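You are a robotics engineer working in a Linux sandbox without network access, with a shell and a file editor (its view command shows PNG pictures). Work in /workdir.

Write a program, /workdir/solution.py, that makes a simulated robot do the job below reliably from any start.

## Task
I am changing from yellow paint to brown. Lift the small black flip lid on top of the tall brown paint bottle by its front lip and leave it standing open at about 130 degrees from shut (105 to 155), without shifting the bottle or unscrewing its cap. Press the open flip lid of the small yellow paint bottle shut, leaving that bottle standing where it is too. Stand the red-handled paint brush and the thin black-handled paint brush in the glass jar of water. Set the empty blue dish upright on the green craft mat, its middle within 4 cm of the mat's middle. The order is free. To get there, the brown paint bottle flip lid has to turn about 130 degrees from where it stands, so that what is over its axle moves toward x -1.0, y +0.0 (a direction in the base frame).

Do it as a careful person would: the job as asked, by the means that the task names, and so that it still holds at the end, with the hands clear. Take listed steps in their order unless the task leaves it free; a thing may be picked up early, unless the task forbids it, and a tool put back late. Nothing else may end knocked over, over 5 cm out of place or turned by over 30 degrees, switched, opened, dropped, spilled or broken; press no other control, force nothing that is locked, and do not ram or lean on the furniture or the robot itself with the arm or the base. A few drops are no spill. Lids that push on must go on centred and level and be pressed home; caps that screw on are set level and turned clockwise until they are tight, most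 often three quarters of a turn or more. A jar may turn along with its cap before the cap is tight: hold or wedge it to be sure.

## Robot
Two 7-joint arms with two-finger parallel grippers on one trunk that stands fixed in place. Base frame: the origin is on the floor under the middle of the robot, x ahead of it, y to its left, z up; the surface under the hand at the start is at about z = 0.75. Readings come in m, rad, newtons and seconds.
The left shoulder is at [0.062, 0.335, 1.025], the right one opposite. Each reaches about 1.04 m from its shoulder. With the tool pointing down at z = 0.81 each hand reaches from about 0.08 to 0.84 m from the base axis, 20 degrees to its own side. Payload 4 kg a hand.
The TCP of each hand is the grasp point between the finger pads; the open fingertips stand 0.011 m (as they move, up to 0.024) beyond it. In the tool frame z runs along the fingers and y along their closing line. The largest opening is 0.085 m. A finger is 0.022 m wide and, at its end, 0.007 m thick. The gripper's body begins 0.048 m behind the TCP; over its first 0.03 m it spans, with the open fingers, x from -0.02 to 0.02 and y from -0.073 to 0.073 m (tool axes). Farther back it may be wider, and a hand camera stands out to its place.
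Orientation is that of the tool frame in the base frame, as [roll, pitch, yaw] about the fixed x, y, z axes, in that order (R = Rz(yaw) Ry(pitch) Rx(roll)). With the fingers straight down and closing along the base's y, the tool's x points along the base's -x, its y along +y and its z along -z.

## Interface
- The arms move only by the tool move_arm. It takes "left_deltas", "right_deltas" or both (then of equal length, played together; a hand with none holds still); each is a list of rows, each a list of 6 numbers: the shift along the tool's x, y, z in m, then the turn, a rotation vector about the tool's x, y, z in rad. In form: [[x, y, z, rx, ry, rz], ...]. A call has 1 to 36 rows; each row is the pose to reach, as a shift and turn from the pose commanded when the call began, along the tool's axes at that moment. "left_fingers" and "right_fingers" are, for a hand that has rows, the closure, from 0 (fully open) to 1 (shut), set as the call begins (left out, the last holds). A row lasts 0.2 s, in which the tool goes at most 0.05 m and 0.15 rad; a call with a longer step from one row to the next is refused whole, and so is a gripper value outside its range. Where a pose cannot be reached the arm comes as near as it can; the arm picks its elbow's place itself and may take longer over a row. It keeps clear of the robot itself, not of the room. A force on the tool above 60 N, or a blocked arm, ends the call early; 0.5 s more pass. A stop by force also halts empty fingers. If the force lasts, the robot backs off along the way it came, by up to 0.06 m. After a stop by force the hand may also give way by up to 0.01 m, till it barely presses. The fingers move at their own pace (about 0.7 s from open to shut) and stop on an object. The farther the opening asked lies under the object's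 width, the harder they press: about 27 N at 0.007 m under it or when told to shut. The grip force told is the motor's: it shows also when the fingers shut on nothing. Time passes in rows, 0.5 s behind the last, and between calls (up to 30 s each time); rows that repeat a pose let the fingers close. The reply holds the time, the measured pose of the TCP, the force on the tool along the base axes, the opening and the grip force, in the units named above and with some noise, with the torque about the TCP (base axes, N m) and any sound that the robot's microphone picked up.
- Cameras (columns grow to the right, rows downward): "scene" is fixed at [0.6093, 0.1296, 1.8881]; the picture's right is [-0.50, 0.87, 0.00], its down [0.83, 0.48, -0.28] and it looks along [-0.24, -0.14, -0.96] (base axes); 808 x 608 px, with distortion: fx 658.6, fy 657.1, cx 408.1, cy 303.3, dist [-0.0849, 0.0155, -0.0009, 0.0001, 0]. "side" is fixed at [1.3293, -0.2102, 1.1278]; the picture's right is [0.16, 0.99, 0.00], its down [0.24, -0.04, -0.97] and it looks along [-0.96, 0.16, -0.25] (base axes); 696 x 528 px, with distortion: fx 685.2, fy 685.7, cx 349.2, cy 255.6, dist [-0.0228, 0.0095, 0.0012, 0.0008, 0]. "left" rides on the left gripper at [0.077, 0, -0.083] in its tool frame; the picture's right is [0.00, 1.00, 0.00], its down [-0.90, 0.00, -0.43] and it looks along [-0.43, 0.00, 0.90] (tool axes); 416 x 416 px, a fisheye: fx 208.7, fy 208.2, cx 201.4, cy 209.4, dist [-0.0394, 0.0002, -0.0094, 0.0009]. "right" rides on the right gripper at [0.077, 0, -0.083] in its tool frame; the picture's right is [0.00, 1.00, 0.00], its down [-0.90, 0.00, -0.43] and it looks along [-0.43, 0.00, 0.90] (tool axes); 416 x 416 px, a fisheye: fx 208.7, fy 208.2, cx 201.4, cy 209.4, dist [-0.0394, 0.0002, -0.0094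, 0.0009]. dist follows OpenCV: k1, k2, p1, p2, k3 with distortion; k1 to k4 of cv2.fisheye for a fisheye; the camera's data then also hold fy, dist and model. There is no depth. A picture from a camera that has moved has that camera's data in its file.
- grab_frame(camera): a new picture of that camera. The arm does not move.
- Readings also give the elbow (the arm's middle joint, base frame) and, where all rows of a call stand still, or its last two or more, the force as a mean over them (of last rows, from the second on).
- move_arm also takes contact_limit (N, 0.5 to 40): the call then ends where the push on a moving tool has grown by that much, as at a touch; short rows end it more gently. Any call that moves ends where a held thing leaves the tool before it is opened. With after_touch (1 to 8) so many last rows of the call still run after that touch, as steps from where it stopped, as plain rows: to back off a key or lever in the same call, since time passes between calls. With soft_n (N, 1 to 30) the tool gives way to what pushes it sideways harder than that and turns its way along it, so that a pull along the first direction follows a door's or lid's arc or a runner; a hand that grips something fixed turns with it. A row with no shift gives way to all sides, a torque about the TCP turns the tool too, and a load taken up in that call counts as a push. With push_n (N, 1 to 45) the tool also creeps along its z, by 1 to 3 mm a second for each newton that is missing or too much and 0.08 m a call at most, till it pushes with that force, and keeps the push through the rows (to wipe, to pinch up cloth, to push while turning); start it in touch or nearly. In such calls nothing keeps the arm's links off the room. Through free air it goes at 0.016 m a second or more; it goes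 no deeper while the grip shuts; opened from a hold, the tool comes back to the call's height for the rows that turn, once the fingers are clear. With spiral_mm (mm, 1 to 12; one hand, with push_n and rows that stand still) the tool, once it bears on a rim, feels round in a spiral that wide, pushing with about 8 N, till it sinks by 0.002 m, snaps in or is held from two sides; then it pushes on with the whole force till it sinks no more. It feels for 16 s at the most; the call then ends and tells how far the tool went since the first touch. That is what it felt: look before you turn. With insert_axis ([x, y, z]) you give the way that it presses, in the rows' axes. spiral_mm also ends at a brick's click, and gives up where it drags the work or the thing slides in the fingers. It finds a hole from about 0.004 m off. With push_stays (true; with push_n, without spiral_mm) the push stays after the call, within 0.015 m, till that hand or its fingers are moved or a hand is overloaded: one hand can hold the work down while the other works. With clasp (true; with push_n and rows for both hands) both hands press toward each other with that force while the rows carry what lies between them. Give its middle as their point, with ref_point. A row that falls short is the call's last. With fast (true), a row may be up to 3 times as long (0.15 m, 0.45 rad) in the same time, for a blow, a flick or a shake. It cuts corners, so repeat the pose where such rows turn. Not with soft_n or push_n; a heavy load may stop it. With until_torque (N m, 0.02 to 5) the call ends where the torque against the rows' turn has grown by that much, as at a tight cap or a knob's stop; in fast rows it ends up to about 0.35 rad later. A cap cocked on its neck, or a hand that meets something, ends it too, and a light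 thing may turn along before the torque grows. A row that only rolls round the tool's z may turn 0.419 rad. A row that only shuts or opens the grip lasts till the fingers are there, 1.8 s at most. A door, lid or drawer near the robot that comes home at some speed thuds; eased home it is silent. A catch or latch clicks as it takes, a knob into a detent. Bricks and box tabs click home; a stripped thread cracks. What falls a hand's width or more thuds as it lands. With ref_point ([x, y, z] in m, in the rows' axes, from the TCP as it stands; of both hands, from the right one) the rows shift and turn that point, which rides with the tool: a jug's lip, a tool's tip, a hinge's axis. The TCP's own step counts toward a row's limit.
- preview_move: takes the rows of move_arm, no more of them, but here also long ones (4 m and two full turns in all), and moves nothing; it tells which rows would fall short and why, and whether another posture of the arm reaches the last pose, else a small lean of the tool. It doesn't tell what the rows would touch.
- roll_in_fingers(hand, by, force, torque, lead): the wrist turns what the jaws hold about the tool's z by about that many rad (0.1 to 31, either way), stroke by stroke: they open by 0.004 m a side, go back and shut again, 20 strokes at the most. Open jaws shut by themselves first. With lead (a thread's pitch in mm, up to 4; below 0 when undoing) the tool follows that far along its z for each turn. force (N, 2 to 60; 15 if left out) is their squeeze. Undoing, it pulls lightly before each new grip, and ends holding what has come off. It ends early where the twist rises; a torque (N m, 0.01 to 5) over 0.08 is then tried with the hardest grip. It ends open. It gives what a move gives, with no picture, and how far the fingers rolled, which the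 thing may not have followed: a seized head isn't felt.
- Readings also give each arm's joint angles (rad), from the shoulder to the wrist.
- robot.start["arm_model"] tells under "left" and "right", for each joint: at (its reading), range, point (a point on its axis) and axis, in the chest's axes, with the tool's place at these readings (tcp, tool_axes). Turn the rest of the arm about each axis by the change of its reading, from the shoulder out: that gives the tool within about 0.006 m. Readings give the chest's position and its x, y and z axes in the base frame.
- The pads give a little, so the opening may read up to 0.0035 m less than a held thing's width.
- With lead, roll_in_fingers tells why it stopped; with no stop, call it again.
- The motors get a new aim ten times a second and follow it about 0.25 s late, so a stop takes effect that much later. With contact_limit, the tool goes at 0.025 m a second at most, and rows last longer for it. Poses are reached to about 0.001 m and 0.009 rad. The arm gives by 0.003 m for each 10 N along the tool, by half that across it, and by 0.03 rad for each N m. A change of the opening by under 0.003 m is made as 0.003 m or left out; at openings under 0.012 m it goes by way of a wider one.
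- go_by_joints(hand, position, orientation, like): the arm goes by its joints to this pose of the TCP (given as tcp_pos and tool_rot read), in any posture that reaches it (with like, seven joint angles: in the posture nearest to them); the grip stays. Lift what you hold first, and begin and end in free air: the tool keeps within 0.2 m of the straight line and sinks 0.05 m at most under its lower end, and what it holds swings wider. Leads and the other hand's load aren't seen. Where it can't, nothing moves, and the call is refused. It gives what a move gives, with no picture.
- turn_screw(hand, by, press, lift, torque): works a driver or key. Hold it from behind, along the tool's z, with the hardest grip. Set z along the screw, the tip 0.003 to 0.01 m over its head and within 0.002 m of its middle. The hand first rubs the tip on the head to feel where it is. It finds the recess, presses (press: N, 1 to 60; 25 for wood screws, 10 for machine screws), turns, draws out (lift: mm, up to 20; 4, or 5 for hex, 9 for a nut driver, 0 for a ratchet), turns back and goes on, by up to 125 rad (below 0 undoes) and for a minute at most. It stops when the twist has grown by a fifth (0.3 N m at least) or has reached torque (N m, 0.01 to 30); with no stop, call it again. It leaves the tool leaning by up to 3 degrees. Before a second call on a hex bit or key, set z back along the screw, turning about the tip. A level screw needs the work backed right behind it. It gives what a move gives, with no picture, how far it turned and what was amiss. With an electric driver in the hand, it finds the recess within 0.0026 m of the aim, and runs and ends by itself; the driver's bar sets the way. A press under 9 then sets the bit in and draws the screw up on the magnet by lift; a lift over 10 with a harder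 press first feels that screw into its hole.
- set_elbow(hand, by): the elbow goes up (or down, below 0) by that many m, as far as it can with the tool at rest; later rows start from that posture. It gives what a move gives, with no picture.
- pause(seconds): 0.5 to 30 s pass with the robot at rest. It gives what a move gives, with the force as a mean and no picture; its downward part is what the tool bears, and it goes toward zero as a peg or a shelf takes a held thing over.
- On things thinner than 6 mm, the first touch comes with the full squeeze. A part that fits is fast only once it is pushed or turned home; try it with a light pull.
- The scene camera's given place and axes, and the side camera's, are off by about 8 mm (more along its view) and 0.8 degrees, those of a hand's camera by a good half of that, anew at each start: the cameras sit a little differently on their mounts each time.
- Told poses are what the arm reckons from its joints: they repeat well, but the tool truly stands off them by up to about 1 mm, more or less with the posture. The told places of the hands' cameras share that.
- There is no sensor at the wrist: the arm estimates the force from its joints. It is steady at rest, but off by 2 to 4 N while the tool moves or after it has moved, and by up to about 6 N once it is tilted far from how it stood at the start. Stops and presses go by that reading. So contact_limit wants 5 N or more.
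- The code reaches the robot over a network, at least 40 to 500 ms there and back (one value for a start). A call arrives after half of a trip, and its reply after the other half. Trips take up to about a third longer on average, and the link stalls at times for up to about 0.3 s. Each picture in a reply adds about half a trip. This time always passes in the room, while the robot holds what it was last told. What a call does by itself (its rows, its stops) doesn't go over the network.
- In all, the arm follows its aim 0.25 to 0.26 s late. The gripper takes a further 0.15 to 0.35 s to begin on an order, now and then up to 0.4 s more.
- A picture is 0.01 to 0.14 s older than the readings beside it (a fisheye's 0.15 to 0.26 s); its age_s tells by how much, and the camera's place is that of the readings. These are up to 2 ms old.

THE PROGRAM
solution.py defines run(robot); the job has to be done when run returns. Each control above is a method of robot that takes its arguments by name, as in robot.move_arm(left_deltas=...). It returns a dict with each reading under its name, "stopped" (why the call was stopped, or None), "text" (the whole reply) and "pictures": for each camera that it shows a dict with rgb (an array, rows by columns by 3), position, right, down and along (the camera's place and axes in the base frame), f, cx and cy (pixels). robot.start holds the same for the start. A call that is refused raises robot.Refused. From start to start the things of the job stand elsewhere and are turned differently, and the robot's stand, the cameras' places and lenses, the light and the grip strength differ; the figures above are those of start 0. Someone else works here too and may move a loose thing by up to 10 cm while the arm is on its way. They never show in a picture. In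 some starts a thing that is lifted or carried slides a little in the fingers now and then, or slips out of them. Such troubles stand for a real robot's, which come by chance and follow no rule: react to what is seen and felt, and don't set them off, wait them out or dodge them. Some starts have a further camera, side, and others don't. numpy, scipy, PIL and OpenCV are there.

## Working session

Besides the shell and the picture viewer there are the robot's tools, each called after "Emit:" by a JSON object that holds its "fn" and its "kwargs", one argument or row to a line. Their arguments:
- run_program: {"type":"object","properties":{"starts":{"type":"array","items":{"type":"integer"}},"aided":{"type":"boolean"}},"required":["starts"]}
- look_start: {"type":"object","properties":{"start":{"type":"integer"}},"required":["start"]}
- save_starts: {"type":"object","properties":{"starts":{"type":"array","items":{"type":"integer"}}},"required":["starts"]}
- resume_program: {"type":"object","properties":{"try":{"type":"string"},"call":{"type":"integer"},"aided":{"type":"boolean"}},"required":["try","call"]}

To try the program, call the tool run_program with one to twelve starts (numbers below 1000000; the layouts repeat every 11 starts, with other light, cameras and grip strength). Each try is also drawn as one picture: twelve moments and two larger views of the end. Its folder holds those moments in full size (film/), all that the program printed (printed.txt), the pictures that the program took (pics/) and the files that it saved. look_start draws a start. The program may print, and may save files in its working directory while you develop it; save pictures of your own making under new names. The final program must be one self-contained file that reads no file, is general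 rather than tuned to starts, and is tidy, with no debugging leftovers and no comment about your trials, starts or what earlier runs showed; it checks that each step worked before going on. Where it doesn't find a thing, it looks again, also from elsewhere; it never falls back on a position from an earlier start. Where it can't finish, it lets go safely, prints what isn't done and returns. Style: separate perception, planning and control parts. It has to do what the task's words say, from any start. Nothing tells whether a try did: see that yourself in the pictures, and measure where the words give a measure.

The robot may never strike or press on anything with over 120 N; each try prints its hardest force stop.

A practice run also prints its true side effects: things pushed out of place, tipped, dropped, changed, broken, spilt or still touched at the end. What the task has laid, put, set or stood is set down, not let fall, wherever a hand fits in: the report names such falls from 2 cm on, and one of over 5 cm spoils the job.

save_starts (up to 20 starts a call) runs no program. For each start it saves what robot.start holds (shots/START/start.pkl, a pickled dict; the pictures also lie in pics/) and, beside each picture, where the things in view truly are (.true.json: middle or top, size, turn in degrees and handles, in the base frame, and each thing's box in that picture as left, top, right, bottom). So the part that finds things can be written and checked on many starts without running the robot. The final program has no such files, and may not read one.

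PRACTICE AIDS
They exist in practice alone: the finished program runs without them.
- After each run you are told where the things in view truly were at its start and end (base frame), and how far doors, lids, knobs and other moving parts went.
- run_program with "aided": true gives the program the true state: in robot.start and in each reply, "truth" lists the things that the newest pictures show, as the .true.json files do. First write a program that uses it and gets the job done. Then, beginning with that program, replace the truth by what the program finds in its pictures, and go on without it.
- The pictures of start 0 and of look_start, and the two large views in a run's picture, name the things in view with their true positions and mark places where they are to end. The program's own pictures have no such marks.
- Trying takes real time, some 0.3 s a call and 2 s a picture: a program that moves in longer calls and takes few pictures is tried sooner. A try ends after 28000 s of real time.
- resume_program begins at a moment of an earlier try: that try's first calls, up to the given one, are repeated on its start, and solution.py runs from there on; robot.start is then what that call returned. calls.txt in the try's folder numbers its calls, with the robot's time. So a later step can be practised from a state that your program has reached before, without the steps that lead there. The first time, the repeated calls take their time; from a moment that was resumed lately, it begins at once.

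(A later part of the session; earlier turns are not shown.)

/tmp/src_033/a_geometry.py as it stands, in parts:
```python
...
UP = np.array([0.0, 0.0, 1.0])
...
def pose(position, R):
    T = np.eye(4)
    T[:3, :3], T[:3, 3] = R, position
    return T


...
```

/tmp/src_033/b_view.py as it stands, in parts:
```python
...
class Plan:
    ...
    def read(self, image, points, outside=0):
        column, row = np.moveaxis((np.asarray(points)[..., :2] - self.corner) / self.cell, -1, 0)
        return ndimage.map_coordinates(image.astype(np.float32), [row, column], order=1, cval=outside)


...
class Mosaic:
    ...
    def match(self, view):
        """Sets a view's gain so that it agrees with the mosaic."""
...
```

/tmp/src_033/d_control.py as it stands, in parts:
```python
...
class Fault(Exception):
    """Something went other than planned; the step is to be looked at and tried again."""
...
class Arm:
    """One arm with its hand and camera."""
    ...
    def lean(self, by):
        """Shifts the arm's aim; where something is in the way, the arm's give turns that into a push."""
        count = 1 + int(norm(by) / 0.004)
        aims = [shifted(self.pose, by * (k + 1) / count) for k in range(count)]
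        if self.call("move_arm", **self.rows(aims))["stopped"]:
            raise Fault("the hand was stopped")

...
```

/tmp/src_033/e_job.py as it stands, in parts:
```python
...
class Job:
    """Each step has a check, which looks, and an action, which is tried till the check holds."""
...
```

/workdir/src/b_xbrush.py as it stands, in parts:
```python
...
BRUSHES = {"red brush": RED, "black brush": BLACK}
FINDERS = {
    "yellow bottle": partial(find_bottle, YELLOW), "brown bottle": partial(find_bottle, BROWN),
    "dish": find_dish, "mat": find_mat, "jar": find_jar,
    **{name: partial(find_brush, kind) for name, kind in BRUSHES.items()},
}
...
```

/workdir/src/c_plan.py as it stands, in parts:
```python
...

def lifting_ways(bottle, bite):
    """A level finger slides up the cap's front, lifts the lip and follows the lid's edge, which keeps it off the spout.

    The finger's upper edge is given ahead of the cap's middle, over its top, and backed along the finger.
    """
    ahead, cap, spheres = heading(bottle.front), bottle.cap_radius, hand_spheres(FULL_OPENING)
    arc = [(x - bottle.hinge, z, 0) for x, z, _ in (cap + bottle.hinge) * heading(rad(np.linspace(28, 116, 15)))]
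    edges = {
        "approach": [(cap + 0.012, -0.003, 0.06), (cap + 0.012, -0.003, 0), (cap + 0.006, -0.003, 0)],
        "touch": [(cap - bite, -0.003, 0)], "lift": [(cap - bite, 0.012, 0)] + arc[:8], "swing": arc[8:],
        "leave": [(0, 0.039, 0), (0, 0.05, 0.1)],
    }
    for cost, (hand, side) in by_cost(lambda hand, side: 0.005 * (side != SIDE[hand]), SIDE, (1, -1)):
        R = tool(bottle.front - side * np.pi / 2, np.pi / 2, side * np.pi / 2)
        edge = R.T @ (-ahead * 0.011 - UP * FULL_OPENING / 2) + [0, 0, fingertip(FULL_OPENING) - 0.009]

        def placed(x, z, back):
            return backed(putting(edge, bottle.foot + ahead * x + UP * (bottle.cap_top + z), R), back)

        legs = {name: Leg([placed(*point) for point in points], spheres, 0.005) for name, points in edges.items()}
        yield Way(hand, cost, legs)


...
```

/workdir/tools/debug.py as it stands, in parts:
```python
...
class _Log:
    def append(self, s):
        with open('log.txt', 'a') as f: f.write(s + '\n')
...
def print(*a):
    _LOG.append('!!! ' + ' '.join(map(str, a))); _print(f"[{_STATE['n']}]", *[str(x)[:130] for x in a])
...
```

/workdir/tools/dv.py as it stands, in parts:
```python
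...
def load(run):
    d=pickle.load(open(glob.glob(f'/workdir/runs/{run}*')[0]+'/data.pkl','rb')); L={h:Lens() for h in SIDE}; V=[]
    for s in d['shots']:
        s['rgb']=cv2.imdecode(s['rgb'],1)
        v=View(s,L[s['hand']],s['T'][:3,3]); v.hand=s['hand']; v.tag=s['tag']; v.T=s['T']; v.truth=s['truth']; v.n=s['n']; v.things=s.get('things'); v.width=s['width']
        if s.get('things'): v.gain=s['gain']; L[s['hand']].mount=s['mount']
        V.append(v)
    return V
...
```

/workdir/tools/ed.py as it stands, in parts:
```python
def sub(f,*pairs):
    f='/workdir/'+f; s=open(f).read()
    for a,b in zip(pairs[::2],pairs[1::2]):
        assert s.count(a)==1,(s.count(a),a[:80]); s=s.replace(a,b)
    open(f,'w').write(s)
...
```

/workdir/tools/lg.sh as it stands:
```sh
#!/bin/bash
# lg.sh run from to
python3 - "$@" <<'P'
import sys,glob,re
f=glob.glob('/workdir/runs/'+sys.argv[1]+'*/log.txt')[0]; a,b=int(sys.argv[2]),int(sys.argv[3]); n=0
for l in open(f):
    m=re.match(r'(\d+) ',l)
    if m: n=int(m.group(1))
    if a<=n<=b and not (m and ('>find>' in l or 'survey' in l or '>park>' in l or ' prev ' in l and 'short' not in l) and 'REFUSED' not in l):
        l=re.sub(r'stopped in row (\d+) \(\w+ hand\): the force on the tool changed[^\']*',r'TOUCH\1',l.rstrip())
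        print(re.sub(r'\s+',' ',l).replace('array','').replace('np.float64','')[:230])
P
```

Emit:
{"fn": "run_program", "kwargs": {
  "starts": [149],
  "aided": true
}}

```text
start 149: the program ran to its end; ended at 313 s after 170 calls; force stops 0; side effects: none; picture: runs/034_start149/film.png
truly, at the start (base frame, m): brown paint bottle flip lid middle [0.637, 0.101, 0.9], turned to -0.0 degrees (shut 0.0, open 165.0); flat paint brush middle [0.664, -0.275, 0.754], turned -180.0 degrees; brush water jar middle [0.525, -0.335, 0.797], turned 90.0 degrees; round paint brush middle [0.779, -0.275, 0.754], turned -179.0 degrees; blue mixing dish middle [0.605, -0.245, 0.764], turned 90.0 degrees; green craft mat middle [0.503, 0.301, 0.751], turned 145.0 degrees; yellow paint bottle flip lid middle [0.503, -0.203, 0.855], turned to 100.0 degrees (shut 0.0, open 165.0); white paint bottle flip lid middle [0.491, -0.245, 0.846], turned to -0.0 degrees (shut 0.0, open 165.0); white paint bottle cap middle [0.49, -0.245, 0.835], turned 75.0 degrees; loaded glue stick middle [0.337, 0.011, 0.881], slid to 0.0 (shut 0.0, open 0.055); yellow paint bottle cap middle [0.52, -0.2, 0.835], turned 100.0 degrees; brown paint bottle cap middle [0.637, 0.101, 0.889], turned 90.0 degrees; glue gun plug middle [0.412, -0.352, 0.789], turned 90.0 degrees; white paint bottle middle [0.49, -0.245, 0.794], turned 75.0 degrees; hot glue gun middle [0.354, -0.006, 0.827], turned 90.0 degrees; yellow paint bottle middle [0.52, -0.2, 0.794], turned 100.0 degrees
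truly, at the end (base frame, m): brown paint bottle flip lid middle [0.639, 0.094, 0.9], turned to -0.0 degrees (shut 0.0, open 165.0); flat paint brush middle [0.664, -0.275, 0.754], turned -180.0 degrees; brush water jar middle [0.525, -0.335, 0.797], turned 90.0 degrees; round paint brush middle [0.779, -0.275, 0.754], turned -179.0 degrees; blue mixing dish middle [0.605, -0.245, 0.764], turned 90.0 degrees; green craft mat middle [0.503, 0.301, 0.751], turned 145.0 degrees; yellow paint bottle flip lid middle [0.503, -0.203, 0.855], turned to 100.0 degrees (shut 0.0, open 165.0); heat tool plug middle [0.412, -0.448, 0.789], turned 90.0 degrees; glue gun plug middle [0.412, -0.352, 0.789], turned 90.0 degrees; heat tool switch middle [0.585, -0.539, 0.803], slid to 0.0 (shut 0.0, open 0.006)
truly, parts that move: brown paint bottle flip lid turns from 0 (shut) to 165 (open) degrees: -0 at the start, -0 to -0 on the way, -0 at the end; yellow paint bottle flip lid turns from 0 (shut) to 165 (open) degrees: 100 at the start, 100 to 100 on the way, 100 at the end; white paint bottle flip lid turns from 0 (shut) to 165 (open) degrees: -0 at the start, -0 to -0 on the way, -0 at the end; loaded glue stick slides from 0 (shut) to 55 (open) mm: 0 at the start, 0 to 0 on the way, 0 at the end; glue gun trigger turns from 0 (shut) to 20 (open) degrees: -0 at the start, -0 to -0 on the way, -0 at the end; glue gun switch slides from 0 (shut) to 5 (open) mm: -0 at the start, -0 to -0 on the way, -0 at the end; decoupage glue bottle flip lid turns from 0 (shut) to 165 (open) degrees: -0 at the start, -0 to -0 on the way, -0 at the end; heat tool switch slides from 0 (shut) to 6 (open) mm: 0 at the start, 0 to 0 on the way, 0 at the end
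[97] Trying to open the brown bottle's lid: the hand was stopped
[149] Trying to open the brown bottle's lid: the hand was stopped
[170] Not done: open the brown bottle's lid
[170] real 264 cpu 60
```

```bash
cd /workdir; tools/lg.sh 034 66 102 | grep -v HELD; echo; tools/lg.sh 034 128 150 | grep -v HELD;  grep -n "^97 " runs/034_start149/log.txt
```

```text
66 t141 l move open_brown>steadied>begin>travel>rise>move [0.682 0.1265 1.0011] F[ 0. 1.3 -0.1] w0.0704
67 t152 l go_b open_brown>steadied>begin>travel>swing [0.6074 0.1792 1.0281] F[-2.9 -4.4 3.5] w0.0704
69 t154 l move open_brown>steadied>begin>travel>move [0.607 0.1799 0.8789] F[-3.7 -2.5 2.3] w0.0704
70 t160 r go_b open_brown>steadied>begin>travel>swing [0.6737 0.0398 1.0668] F[-2.1 -1.9 2. ] w0.0851
72 t162 r move open_brown>steadied>begin>travel>move [0.6748 0.0402 0.9359] F[-2.4 -1.8 3.8] w0.0851
77 t169 l move open_brown>steadied>move [0.6354 0.1056 0.8619] F[-2.2 -1.3 3.5] w0.0704
 TRUE brown~lid [0.638, 0.101, 0.9] -0.0; brown~tle [0.637, 0.101, 0.822] 0
78 t171 l move open_brown>steadied>take>grip [0.6353 0.1059 0.8621] F[-2.6 -1.4 3.9] w0.0515
79 t174 r move open_brown>move [0.6677 0.1003 0.9357] F[-2.3 -2.1 3.2] w0.0851
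 TRUE brown~lid [0.638, 0.1, 0.9] -0.0; brown~cap [0.637, 0.1, 0.889] 0; brown~tle [0.637, 0.101, 0.821] 0
80 t176 l move open_brown>bear>lean [0.6353 0.1056 0.8619] F[-6.4 1.3 20.1] w0.0515
 TRUE brown~lid [0.637, 0.1, 0.9] -0.0; brown~tle [0.637, 0.1, 0.821] 0
81 t177 r move open_brown>move [0.6618 0.0994 0.9369] F[ 2.5 -1.3 4.4] w0.0849
 TRUE brown~tle [0.637, 0.1, 0.822] 0
82 t178 r move open_brown>pry>lean [0.6613 0.099 0.9372] F[ 3.3 -0.6 1.2] w0.0851
83 t179 r move open_brown>pry>lean [0.6612 0.0989 0.9378] F[ 2.8 -1. -0.9] w0.0851
 TRUE brown~lid [0.637, 0.099, 0.9] -0.0; brown~cap [0.636, 0.099, 0.889] 1; brown~tle [0.637, 0.1, 0.822] 1
84 t180 r move open_brown>pry>lean [0.6607 0.0984 0.9379] F[ 3.3 -0.6 -3.6] w0.0851
 TRUE brown~lid [0.636, 0.099, 0.9] -0.0; brown~tle [0.637, 0.099, 0.822] 1
85 t180 r move open_brown>pry>lean [0.6607 0.0981 0.9381] F[ 3.1 -0.6 -6.6] w0.0851
 TRUE brown~lid [0.636, 0.098, 0.9] -0.0
86 t181 r move open_brown>pry>lean [0.6609 0.098 0.9382] F[ 2.5 -1.2 -9.6] w0.0856
 TRUE brown~cap [0.636, 0.098, 0.89] 1; brown~tle [0.637, 0.098, 0.822] 1
87 t182 r move open_brown>pry>lean [0.6613 0.0972 0.9382] F[ 2.8 -1.1 -11.2] w0.0856
88 t183 r move open_brown>pry>lean [0.661 0.0971 0.9383] F[ 4.1 -1.1 -11.8] w0.0856
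 TRUE brown~lid [0.636, 0.097, 0.9] -0.0; brown~cap [0.636, 0.097, 0.89] 1
89 t184 r move open_brown>pry>lean [0.6609 0.0969 0.9383] F[ 4.5 -0.6 -12. ] w0.0856
90 t185 r move open_brown>pry>lean [0.6611 0.097 0.9382] F[ 4.3 -0.8 -12.1] w0.0856
 TRUE brown~tle [0.637, 0.097, 0.822] 1
91 t186 r move open_brown>pry>lean [0.6611 0.0969 0.9382] F[ 4.6 -1.1 -12. ] w0.0856
 TRUE brown~lid [0.635, 0.097, 0.9] -0.0; brown~cap [0.635, 0.097, 0.89] 1; brown~tle [0.636, 0.097, 0.822] 1
92 t186 r move open_brown>pry>lean [0.6603 0.0967 0.9383] F[ 5.2 -0.5 -13.4] w0.0856
93 t188 r move open_brown>pry>lean [0.6603 0.0968 0.938 ] F[-1.1 -1.3 1.4] w0.0851 ['stops so far: 1', 'stopped in row 1 (right hand): the arm was blocked; the commanded pose is now the measured one']
94 t190 r move open_brown>lean [0.6853 0.0972 0.9385] F[-2.1 -2.4 3.8] w0.0851 ['stops so far: 1']
95 t191 r move open_brown>steadied>withdraw>move [0.6853 0.0465 0.9395] F[-1.7 -1.8 3.3] w0.0851 ['stops so far: 1']
96 t193 r move open_brown>steadied>withdraw>rise>move [0.6858 0.0471 1.0652] F[-1.1 -1.7 4. ] w0.0851 ['stops so far: 1']
 TRUE brown~lid [0.636, 0.097, 0.9] -0.0
97 t194 l move open_brown>steadied>bear>lean [0.6339 0.1024 0.8621] F[-4.3 -0.8 9.3] w0.0515 ['stops so far: 1']
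!!! Trying to open the brown bottle's lid: the hand was stopped
 TRUE brown~lid [0.638, 0.097, 0.9] -0.0; brown~cap [0.637, 0.097, 0.889] 0; brown~tle [0.637, 0.097, 0.822] 0
98 t196 l move withdraw>withdraw>put_back>feel [0.6355 0.1024 0.8618] F[-3.8 -2.3 3.5] w0.0515 ['stops so far: 1', "TOUCH3's line, as far along as the tool got"]
 TRUE brown~cap [0.638, 0.097, 0.889] 0; brown~tle [0.638, 0.097, 0.821] 0
99 t197 l move withdraw>withdraw>put_back>release>grip [0.6356 0.1024 0.8618] F[-3.9 -2.4 3.3] w0.0708 ['stops so far: 1']
100 t198 l move withdraw>withdraw>move [0.618 0.1484 0.8722] F[-3.1 -1.4 4.1] w0.0708 ['stops so far: 1']
101 t200 l move withdraw>withdraw>rise>move [0.6172 0.1477 1.0294] F[-3.4 -1.6 1.3] w0.0708 ['stops so far: 1']

129 t252 l move open_brown>steadied>move [0.6367 0.1024 0.8616] F[-4.3 -1.2 3. ] w0.0699 ['stops so far: 1']
 TRUE brown~lid [0.639, 0.097, 0.9] -0.0; brown~cap [0.639, 0.097, 0.889] 0; brown~tle [0.638, 0.097, 0.822] 0
130 t253 l move open_brown>steadied>take>grip [0.6367 0.1027 0.8618] F[-3.6 -2.1 4.6] w0.052 ['stops so far: 1']
 TRUE brown~lid [0.638, 0.097, 0.9] -0.0; brown~cap [0.638, 0.097, 0.889] 0; brown~tle [0.637, 0.097, 0.822] 0
131 t257 r move open_brown>move [0.6697 0.0959 0.9347] F[ 0.5 -2.1 1. ] w0.0851 ['stops so far: 1']
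 TRUE brown~lid [0.639, 0.096, 0.9] -0.0; brown~cap [0.638, 0.096, 0.889] 0; brown~tle [0.638, 0.096, 0.822] 0
132 t258 l move open_brown>bear>lean [0.6366 0.1017 0.8617] F[-7.7 -1.3 20.3] w0.0515 ['stops so far: 1']
 TRUE brown~lid [0.638, 0.096, 0.9] -0.0; brown~tle [0.638, 0.096, 0.821] 0
133 t260 r move open_brown>move [0.6622 0.0954 0.9368] F[ 4.6 -2.6 4.3] w0.0849 ['stops so far: 1']
 TRUE brown~tle [0.638, 0.096, 0.822] 0
134 t261 r move open_brown>pry>lean [0.6618 0.0953 0.9371] F[ 5.2 -1.4 1.2] w0.0851 ['stops so far: 1']
 TRUE brown~lid [0.637, 0.096, 0.9] -0.0; brown~cap [0.637, 0.096, 0.889] 1; brown~tle [0.638, 0.096, 0.822] 1
135 t262 r move open_brown>pry>lean [0.6613 0.0952 0.9372] F[ 5.8 -1.2 -1.7] w0.0851 ['stops so far: 1']
136 t262 r move open_brown>pry>lean [0.6616 0.0949 0.9379] F[ 5.4 -2.1 -3.4] w0.0851 ['stops so far: 1']
 TRUE brown~lid [0.637, 0.095, 0.9] -0.0; brown~cap [0.637, 0.095, 0.889] 1
137 t263 r move open_brown>pry>lean [0.6615 0.0947 0.9381] F[ 4.9 -1.5 -7. ] w0.0851 ['stops so far: 1']
 TRUE brown~cap [0.637, 0.095, 0.89] 1; brown~tle [0.638, 0.095, 0.822] 1
138 t264 r move open_brown>pry>lean [0.661 0.0945 0.9384] F[ 5.4 -2.1 -10.3] w0.0856 ['stops so far: 1']
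 TRUE brown~lid [0.637, 0.094, 0.9] -0.0
139 t265 r move open_brown>pry>lean [0.6611 0.0944 0.9385] F[ 5.2 -2.4 -13.1] w0.0856 ['stops so far: 1']
 TRUE brown~cap [0.636, 0.094, 0.89] 1
140 t266 r move open_brown>pry>lean [0.661 0.0943 0.9386] F[ 5.3 -2.3 -13.3] w0.0856 ['stops so far: 1']
 TRUE brown~lid [0.636, 0.094, 0.9] -0.0; brown~cap [0.636, 0.094, 0.89] 2
141 t267 r move open_brown>pry>lean [0.6609 0.0942 0.9386] F[ 6. -2. -13.5] w0.0856 ['stops so far: 1']
 TRUE brown~tle [0.637, 0.094, 0.822] 1
142 t268 r move open_brown>pry>lean [0.6607 0.094 0.9387] F[ 6.6 -1.8 -13.5] w0.0856 ['stops so far: 1']
143 t268 r move open_brown>pry>lean [0.6607 0.094 0.9386] F[ 6.9 -1.7 -13.8] w0.0856 ['stops so far: 1']
 TRUE brown~lid [0.635, 0.094, 0.9] -0.0; brown~cap [0.635, 0.094, 0.89] 2
144 t269 r move open_brown>pry>lean [0.6607 0.0939 0.9385] F[ 7.2 -1.9 -14.4] w0.0856 ['stops so far: 1']
 TRUE brown~tle [0.637, 0.094, 0.822] 2
145 t271 r move open_brown>pry>lean [0.6606 0.0938 0.9383] F[-1.5 -2.4 1.8] w0.0851 ['stops so far: 2', 'stopped in row 1 (right hand): the arm was blocked; the commanded pose is now the measured one']
 TRUE brown~cap [0.635, 0.094, 0.89] 1; brown~tle [0.637, 0.094, 0.822] 1
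146 t273 r move open_brown>lean [0.6859 0.0931 0.9383] F[-2.9 -1.4 3.4] w0.0851 ['stops so far: 2']
 TRUE brown~lid [0.635, 0.093, 0.9] -0.0; brown~cap [0.635, 0.093, 0.89] 1
147 t275 r move open_brown>steadied>withdraw>move [0.6854 0.0438 0.939 ] F[-2.4 -1.7 3.6] w0.0851 ['stops so far: 2']
 TRUE brown~cap [0.635, 0.094, 0.89] 1
148 t276 r move open_brown>steadied>withdraw>rise>move [0.6852 0.0442 1.066 ] F[-1.3 -2.2 3.9] w0.0851 ['stops so far: 2']
 TRUE brown~lid [0.636, 0.094, 0.9] -0.0; brown~cap [0.636, 0.094, 0.89] 1
149 t277 l move open_brown>steadied>bear>lean [0.6345 0.0991 0.8616] F[-3.2 -1.8 9.7] w0.0515 ['stops so far: 2']
!!! Trying to open the brown bottle's lid: the hand was stopped
 TRUE brown~lid [0.638, 0.094, 0.9] -0.0; brown~cap [0.638, 0.094, 0.889] 0; brown~tle [0.638, 0.094, 0.822] 0
150 t279 l move withdraw>withdraw>put_back>feel [0.6361 0.0997 0.8615] F[-3.9 -4.3 12.4] w0.0515 ['stops so far: 2']
 TRUE brown~lid [0.639, 0.094, 0.9] -0.0; brown~cap [0.639, 0.094, 0.889] 0; brown~tle [0.639, 0.094, 0.821] 0
69:97 t194 l move open_brown>steadied>bear>lean [0.6339 0.1024 0.8621] F[-4.3 -0.8  9.3] w0.0515 ['stops so far: 1']
```

```bash
cd /workdir; cat > /tmp/t10.py <<'E'
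import glob,re,numpy as np
for f in sorted(glob.glob('/workdir/runs/0[1-3]*/log.txt')):
    seqs=[];cur=[];prev=None
    for l in open(f):
        m=re.match(r'(\d+) t\d+ (\w) move (\S*) \[([^\]]*)\] F\[([^\]]*)\]',l)
        if not m: continue
        F=np.array(m.group(5).split(),float); p=np.array(m.group(4).split(),float)
        if 'pry' in m.group(3):
            if not cur: rest=prev; hand=m.group(2); p0=p
            cur.append(rest-F[2])
        else:
            if cur: seqs.append((hand,p0,cur)); cur=[]
            prev=F[2]
    for h,p,c in seqs: print(f.split('/')[3],h,p.round(2),' '.join('%.0f'%x for x in c))
E
python3 /tmp/t10.py | tail -70; python3 -c "
import pickle,numpy as np
s=pickle.load(open('/workdir/shots/0/start.pkl','rb')); print(s['arm_model']['right'])"
```

```text
016_start101 l [0.61 0.1  0.94] 4 8 12 15 18 1
016_start102 l [0.62 0.1  0.94] 1 2 2 2
016_start102 l [0.66 0.1  0.94] 2 6 9 13 14 17 19 19 1
016_start103 l [0.61 0.15 0.94] 4 8 4 7 2
016_start103 l [0.61 0.15 0.94] 4 5 6 3
016_start58 l [0.66 0.1  0.94] 3 5 4 7 2
016_start58 l [0.66 0.1  0.94] 3 4 4 3
018_start102 r [0.66 0.1  0.94] 13 16 19 22 10
018_start104 r [0.61 0.1  0.94] 22 25 28 32 18
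018_start109 r [0.56 0.1  0.94] 22 21 23 25 19
019_start113 r [0.66 0.1  0.93] 23 24 26 29 31 21
019_start113 l [0.66 0.11 0.94] 16 20 23 14
019_start114 r [0.61 0.15 0.94] 21 21 23 24 17
019_start114 r [0.61 0.15 0.94] 22 24 23 20
019_start115 r [0.61 0.1  0.94] 33 36 40 28
019_start116 r [0.66 0.1  0.94] 16 18 21 25 26 13
019_start116 r [0.66 0.1  0.94] 18 18 18 14
019_start117 r [0.56 0.15 0.94] 19 20 19 19
019_start117 r [0.56 0.15 0.94] 20 22 26 30 24 19
019_start117 r [0.56 0.15 0.94] 23 26 30 33 22
019_start117 r [0.56 0.14 0.94] 24 29 31 19
019_start117 r [0.56 0.14 0.94] 24 27 24 20
019_start117 r [0.56 0.14 0.94] 24 27 24 26 21
019_start118 l [0.61 0.06 0.94] 25 28 33 35 21
019_start118 l [0.61 0.06 0.94] 25 29 33 35 39 38 21
019_start118 l [0.61 0.06 0.94] 25 29 32 35 36 20
019_start118 l [0.61 0.07 0.94] 24 26 31 20
022_start113 r [0.66 0.1  0.94] 2 6 8 11 14 14 -2
022_start116 r [0.66 0.1  0.94] 2 3 4 6 -1
022_start117 r [0.56 0.15 0.94] 4 6 10 1
022_start118 l [0.61 0.05 0.94] 4 7 11 16 0
024_start119 r [0.61 0.15 0.94] 3 5 8 -1
024_start120 r [0.56 0.1  0.94] 3 6 11 -2
024_start121 l [0.56 0.1  0.94] 3 8 12 4 2
024_start122 l [0.56 0.05 0.94] 4 8 6 6 2
024_start123 r [0.61 0.1  0.94] 3 3 2 5 -1
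024_start124 r [0.66 0.1  0.94] 3 7 9 14 16 1
026_start125 r [0.61 0.15 0.94] 1 2 4 -1
026_start126 r [0.61 0.1  0.94] 2 1 4 -2
026_start127 r [0.66 0.1  0.94] 2 5 8 -2
026_start128 r [0.56 0.15 0.94] 2 1 5 -2
026_start129 l [0.61 0.05 0.94] 4 10 -1
026_start130 r [0.61 0.15 0.94] 2 5 8 11 -4
026_start131 r [0.56 0.1  0.94] 3 2 4 0
026_start132 r [0.56 0.1  0.94] 2 11 3 -0
026_start133 r [0.56 0.05 0.94] 4 7 5 7 2
026_start134 r [0.61 0.1  0.94] 3 6 10 4 0
026_start135 r [0.66 0.1  0.94] 2 1 2 3 0
026_start136 r [0.61 0.15 0.94] 4 6 10 4 1
027_start137 r [0.61 0.1  0.94] 3 6 10 14 -2
027_start138 r [0.66 0.1  0.94] 3 6 9 2 1
027_start139 r [0.56 0.15 0.94] 2 2 4 6 0
027_start140 l [0.61 0.05 0.94] 4 7 12 -0
027_start141 r [0.61 0.15 0.94] 2 5 9 12 15 16 15 16 16 17 1
027_start141 r [0.61 0.14 0.94] 2 5 5 7 1
027_start142 l [0.56 0.1  0.94] 5 5 5 3 1
027_start143 r [0.56 0.1  0.94] 3 7 10 2 -0
027_start144 l [0.56 0.05 0.94] 5 13 6 2
027_start145 r [0.61 0.1  0.94] 2 5 8 12 15 -0
027_start146 r [0.66 0.1  0.94] 3 1 3 -1
027_start147 r [0.61 0.15 0.94] 2 5 9 10 14 15 16 12 -3
027_start148 r [0.61 0.1  0.94] 4 8 11 4 1
034_start149 r [0.66 0.1  0.94] 3 5 8 11 14 16 16 16 16 16 18 3
034_start149 r [0.66 0.1  0.94] 3 6 8 11 15 17 18 18 18 18 19 2
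{'at': [-0.67282, 0.27245, -1.27584, 1.4022, 0.26162, 1.6551, 2.57174], 'range': [[-3.05433, 3.05433], [-2.19911, 2.19911], [-3.05433, 3.05433], [0.03491, 2.53073], [-3.05433, 3.05433], [-2.04204, 2.04204], [-3.05433, 3.05433]], 'point': [[0.06, -0.33, -0.1284], [0.0567, -0.3342, 0.0], [0.0969, -0.3745, 0.2026], [0.1378, -0.4046, 0.4069], [0.3092, -0.2875, 0.4261], [0.398, -0.2304, 0.4351], [0.398, -0.2303, 0.2676]], 'axis': [[0.0, 0.0, 1.0], [0.6232, 0.782, 0.0], [-0.2104, 0.1677, -0.9631], [-0.5395, 0.8017, 0.2574], [-0.839, -0.5375, -0.0845], [-0.5394, 0.8421, -0.0004], [-0.0004, 0.0002, 1.0]], 'slides': [False, False, False, False, False, False, False], 'tcp': [0.398, -0.2303, 0.1256], 'tool_axes': [[-1.0, 0.0001, -0.0004], [0.0001, 1.0, -0.0002], [0.0004, -0.0002, -1.0]]}
```

```bash
cd /workdir; cat > /tmp/t11.py <<'E'
import glob,re,numpy as np,sys
for f in sorted(sum((glob.glob(f'/workdir/runs/{r}*/log.txt') for r in sys.argv[1:]),[])):
    cur=[];hist=[]
    for l in open(f):
        m=re.match(r'(\d+) t\d+ (\w) move (\S*) \[([^\]]*)\] F\[([^\]]*)\]',l)
        if 'lid_swing brown' in l: last=l
        if not m: continue
        F=np.array(m.group(5).split(),float); p=np.array(m.group(4).split(),float)
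        if 'pry' in m.group(3):
            if not cur: h=[x for x in hist if x[0]==m.group(2)]; free,touch=h[-2:]; hand=m.group(2)
            cur.append((p,F))
        else:
            if cur:
                print(f.split('/')[3][4:],hand,'x%.2f'%touch[1][0],'fr',re.search(r'front (\S+)',last).group(1),'z0 %.1f'%(free[1][2]*1000-900),'dx %.1f'%((touch[1][0]-free[1][0])*1000),' '.join('%.1f:%.0f/%.0f'%(p[2]*1000-900,free[2][2]-F[2],F[0]-free[2][0]) for p,F in [touch[1:]]+cur[:9])); cur=[]
            hist.append((m.group(2),p,F))
E
python3 /tmp/t11.py 024 026 027 034
```

```text
start119 r x0.61 fr 362 z0 34.6 dx -6.4 35.3:0/3 35.6:3/3 36.5:5/3 36.7:8/3 46.7:-1/3
start120 r x0.56 fr 361 z0 36.8 dx -7.4 36.3:2/3 36.8:6/4 36.9:9/4 37.2:14/2 48.5:1/2
start121 l x0.56 fr 2 z0 34.6 dx -7.0 35.4:-1/5 35.9:2/6 36.6:7/5 36.8:10/5 44.6:3/3 49.0:0/2
start122 l x0.56 fr -0 z0 34.7 dx -6.6 35.8:-1/3 36.4:2/3 37.1:6/3 40.9:5/1 46.4:4/-1 51.1:1/1
start123 r x0.61 fr 360 z0 35.1 dx -6.1 36.3:1/4 36.7:4/5 39.3:4/5 42.3:4/4 43.1:6/5 51.3:0/1
start124 r x0.66 fr 1 z0 35.5 dx -6.5 36.4:-1/5 36.7:2/5 36.9:6/6 37.1:8/6 37.3:12/6 37.5:15/6 52.8:0/-1
start125 r x0.61 fr 1 z0 37.2 dx -6.5 36.4:0/3 38.1:2/3 41.3:2/2 41.9:4/3 48.6:-0/-2
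start126 r x0.61 fr -1 z0 35.7 dx -6.4 36.8:1/3 38.6:2/2 42.1:2/2 43.2:5/1 50.0:-1/2
start127 r x0.66 fr 362 z0 36.1 dx -6.4 35.6:2/3 36.1:3/4 36.2:7/3 36.7:10/4 48.7:0/2
start128 r x0.56 fr 361 z0 37.2 dx -6.9 36.5:3/2 37.6:4/3 41.7:4/4 42.2:7/3 49.4:1/2
start129 l x0.61 fr 1 z0 35.6 dx -6.8 36.1:1/4 36.8:5/4 37.1:11/2 48.3:0/1
start130 r x0.61 fr 1 z0 35.6 dx -6.0 34.9:0/3 35.7:2/3 35.9:5/3 36.1:8/4 36.2:12/4 53.2:-3/-0
start131 r x0.56 fr 1 z0 37.5 dx -5.6 37.8:0/3 38.1:3/3 42.3:2/2 43.3:4/2 49.9:0/1
start132 r x0.56 fr 1 z0 34.8 dx -8.1 35.2:-1/2 36.0:2/2 36.7:10/1 44.7:2/2 46.4:-1/1
start133 r x0.56 fr -5 z0 34.2 dx -5.3 35.4:-2/2 35.8:2/2 36.6:5/2 41.4:3/2 43.3:6/3 50.1:0/1
start134 r x0.61 fr 3 z0 36.2 dx -6.8 35.8:-1/3 36.2:2/4 36.6:5/5 36.8:9/5 44.8:3/5 51.4:-0/3
start135 r x0.66 fr 1 z0 35.9 dx -7.5 36.6:0/2 37.0:2/2 40.6:1/2 42.1:2/3 44.5:3/4 51.4:0/1
start136 r x0.61 fr 1 z0 34.7 dx -5.9 35.3:-1/3 35.6:2/3 36.5:5/4 36.7:8/4 43.5:3/3 50.3:-0/1
start137 r x0.61 fr 360 z0 35.7 dx -6.7 35.9:0/4 36.2:4/5 36.4:6/4 36.4:10/5 36.6:14/4 50.7:-2/2
start138 r x0.66 fr 361 z0 34.6 dx -6.5 36.0:-0/3 36.2:3/4 37.0:6/4 37.3:9/4 45.7:2/3 50.9:1/1
start139 r x0.56 fr 360 z0 37.8 dx -5.7 36.9:0/2 37.4:2/3 40.4:2/3 42.4:4/3 43.1:6/3 52.0:0/-1
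start140 l x0.61 fr 360 z0 35.9 dx -7.7 35.5:0/3 36.2:4/3 36.4:7/4 36.8:12/4 48.6:-0/2
start141 r x0.61 fr 361 z0 36.1 dx -6.1 36.4:0/5 36.5:2/5 36.7:5/4 36.9:9/5 37.0:12/5 37.2:15/5 37.3:16/5 37.3:16/6 37.3:16/6 37.3:16/6
start141 r x0.61 fr -1 z0 37.2 dx -5.3 37.1:-1/6 37.2:1/6 37.9:4/6 42.7:4/4 43.4:6/4 52.3:-0/4
start142 l x0.56 fr 2 z0 34.6 dx -6.9 35.6:-1/2 36.5:4/2 40.6:4/-1 42.8:4/1 46.0:2/0 50.0:0/-2
start143 r x0.56 fr 0 z0 34.2 dx -7.1 35.8:1/2 36.0:3/3 36.9:8/3 37.0:11/2 45.6:3/2 50.5:0/0
start144 l x0.56 fr -0 z0 35.0 dx -6.1 35.4:-2/1 36.3:3/1 36.7:11/0 43.2:4/2 46.9:-0/2
start145 r x0.61 fr -1 z0 36.0 dx -5.8 36.8:-2/2 37.2:1/2 38.1:4/2 38.4:7/2 38.5:10/2 38.7:14/2 57.2:-2/-1
start146 r x0.66 fr 361 z0 35.7 dx -5.8 36.9:2/4 37.2:5/4 40.6:3/3 41.3:5/3 49.2:1/0
start147 r x0.61 fr 0 z0 37.0 dx -5.8 37.0:2/4 37.3:4/5 37.3:7/5 37.5:10/4 37.7:12/5 37.9:15/5 38.0:17/5 38.1:17/5 38.6:14/7 63.9:-1/-1
start148 r x0.61 fr -0 z0 35.0 dx -6.2 35.6:-1/3 35.9:3/4 36.8:6/5 37.1:10/5 44.5:3/0 50.4:-0/1
start149 r x0.66 fr 361 z0 35.7 dx -5.9 36.9:-1/5 37.2:2/6 37.8:4/5 37.9:7/6 38.1:10/5 38.2:13/5 38.2:14/5 38.3:15/6 38.3:15/7 38.2:15/7
start149 r x0.66 fr 360 z0 34.7 dx -7.5 36.8:-3/4 37.1:-0/5 37.2:3/5 37.9:4/5 38.1:8/4 38.4:11/5 38.5:14/5 38.6:14/5 38.6:14/6 38.7:14/6
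```

```bash
cd /workdir; python3 - <<'E'
exec(open('/workdir/tools/ed.py').read())
sub('src/c_plan.py','def lifting_ways(bottle, bite):','def lifting_ways(bottle, bite, height):',
'''        "approach": [(cap + 0.012, -0.003, 0.06), (cap + 0.012, -0.003, 0), (cap + 0.006, -0.003, 0)],
        "touch": [(cap - bite, -0.003, 0)],''','''        "approach": [(cap + 0.012, height, 0.06), (cap + 0.012, height, 0), (cap + 0.006, height, 0)],
        "touch": [(cap - bite, height, 0)],''')
sub('src/e_job.py','lifting_ways(bottle, bite)','lifting_ways(bottle, bite, -0.0008)')
E
cat > /tmp/x_b.py <<'E'

ATTEMPTS, ROUNDS = 2, 1
for _n in BRUSHES: del FINDERS[_n]
_init = Job.__init__
def _i(self, robot):
    _init(self, robot); self.steps = {k: v for k, v in self.steps.items() if 'brown' in k}
Job.__init__ = _i
def pry(self, rise):
    height, rest, pulls = self.pose[2, 3], self.read("force")[2], []
    while len(pulls) < 20:
        self.lean(UP * 0.0015)
        pulls.append(rest - self.read("force")[2])
        if self.pose[2, 3] > height + 0.009:
            return max(pulls) + 1
    raise Fault("what the hand pulls at doesn't give")
Arm.pry = pry
E
sed -i 's/cur\[:9\]/cur[:14]/' /tmp/t11.py; tools/build.sh debug /tmp/x_b.py
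```

```text
1980 lines
```

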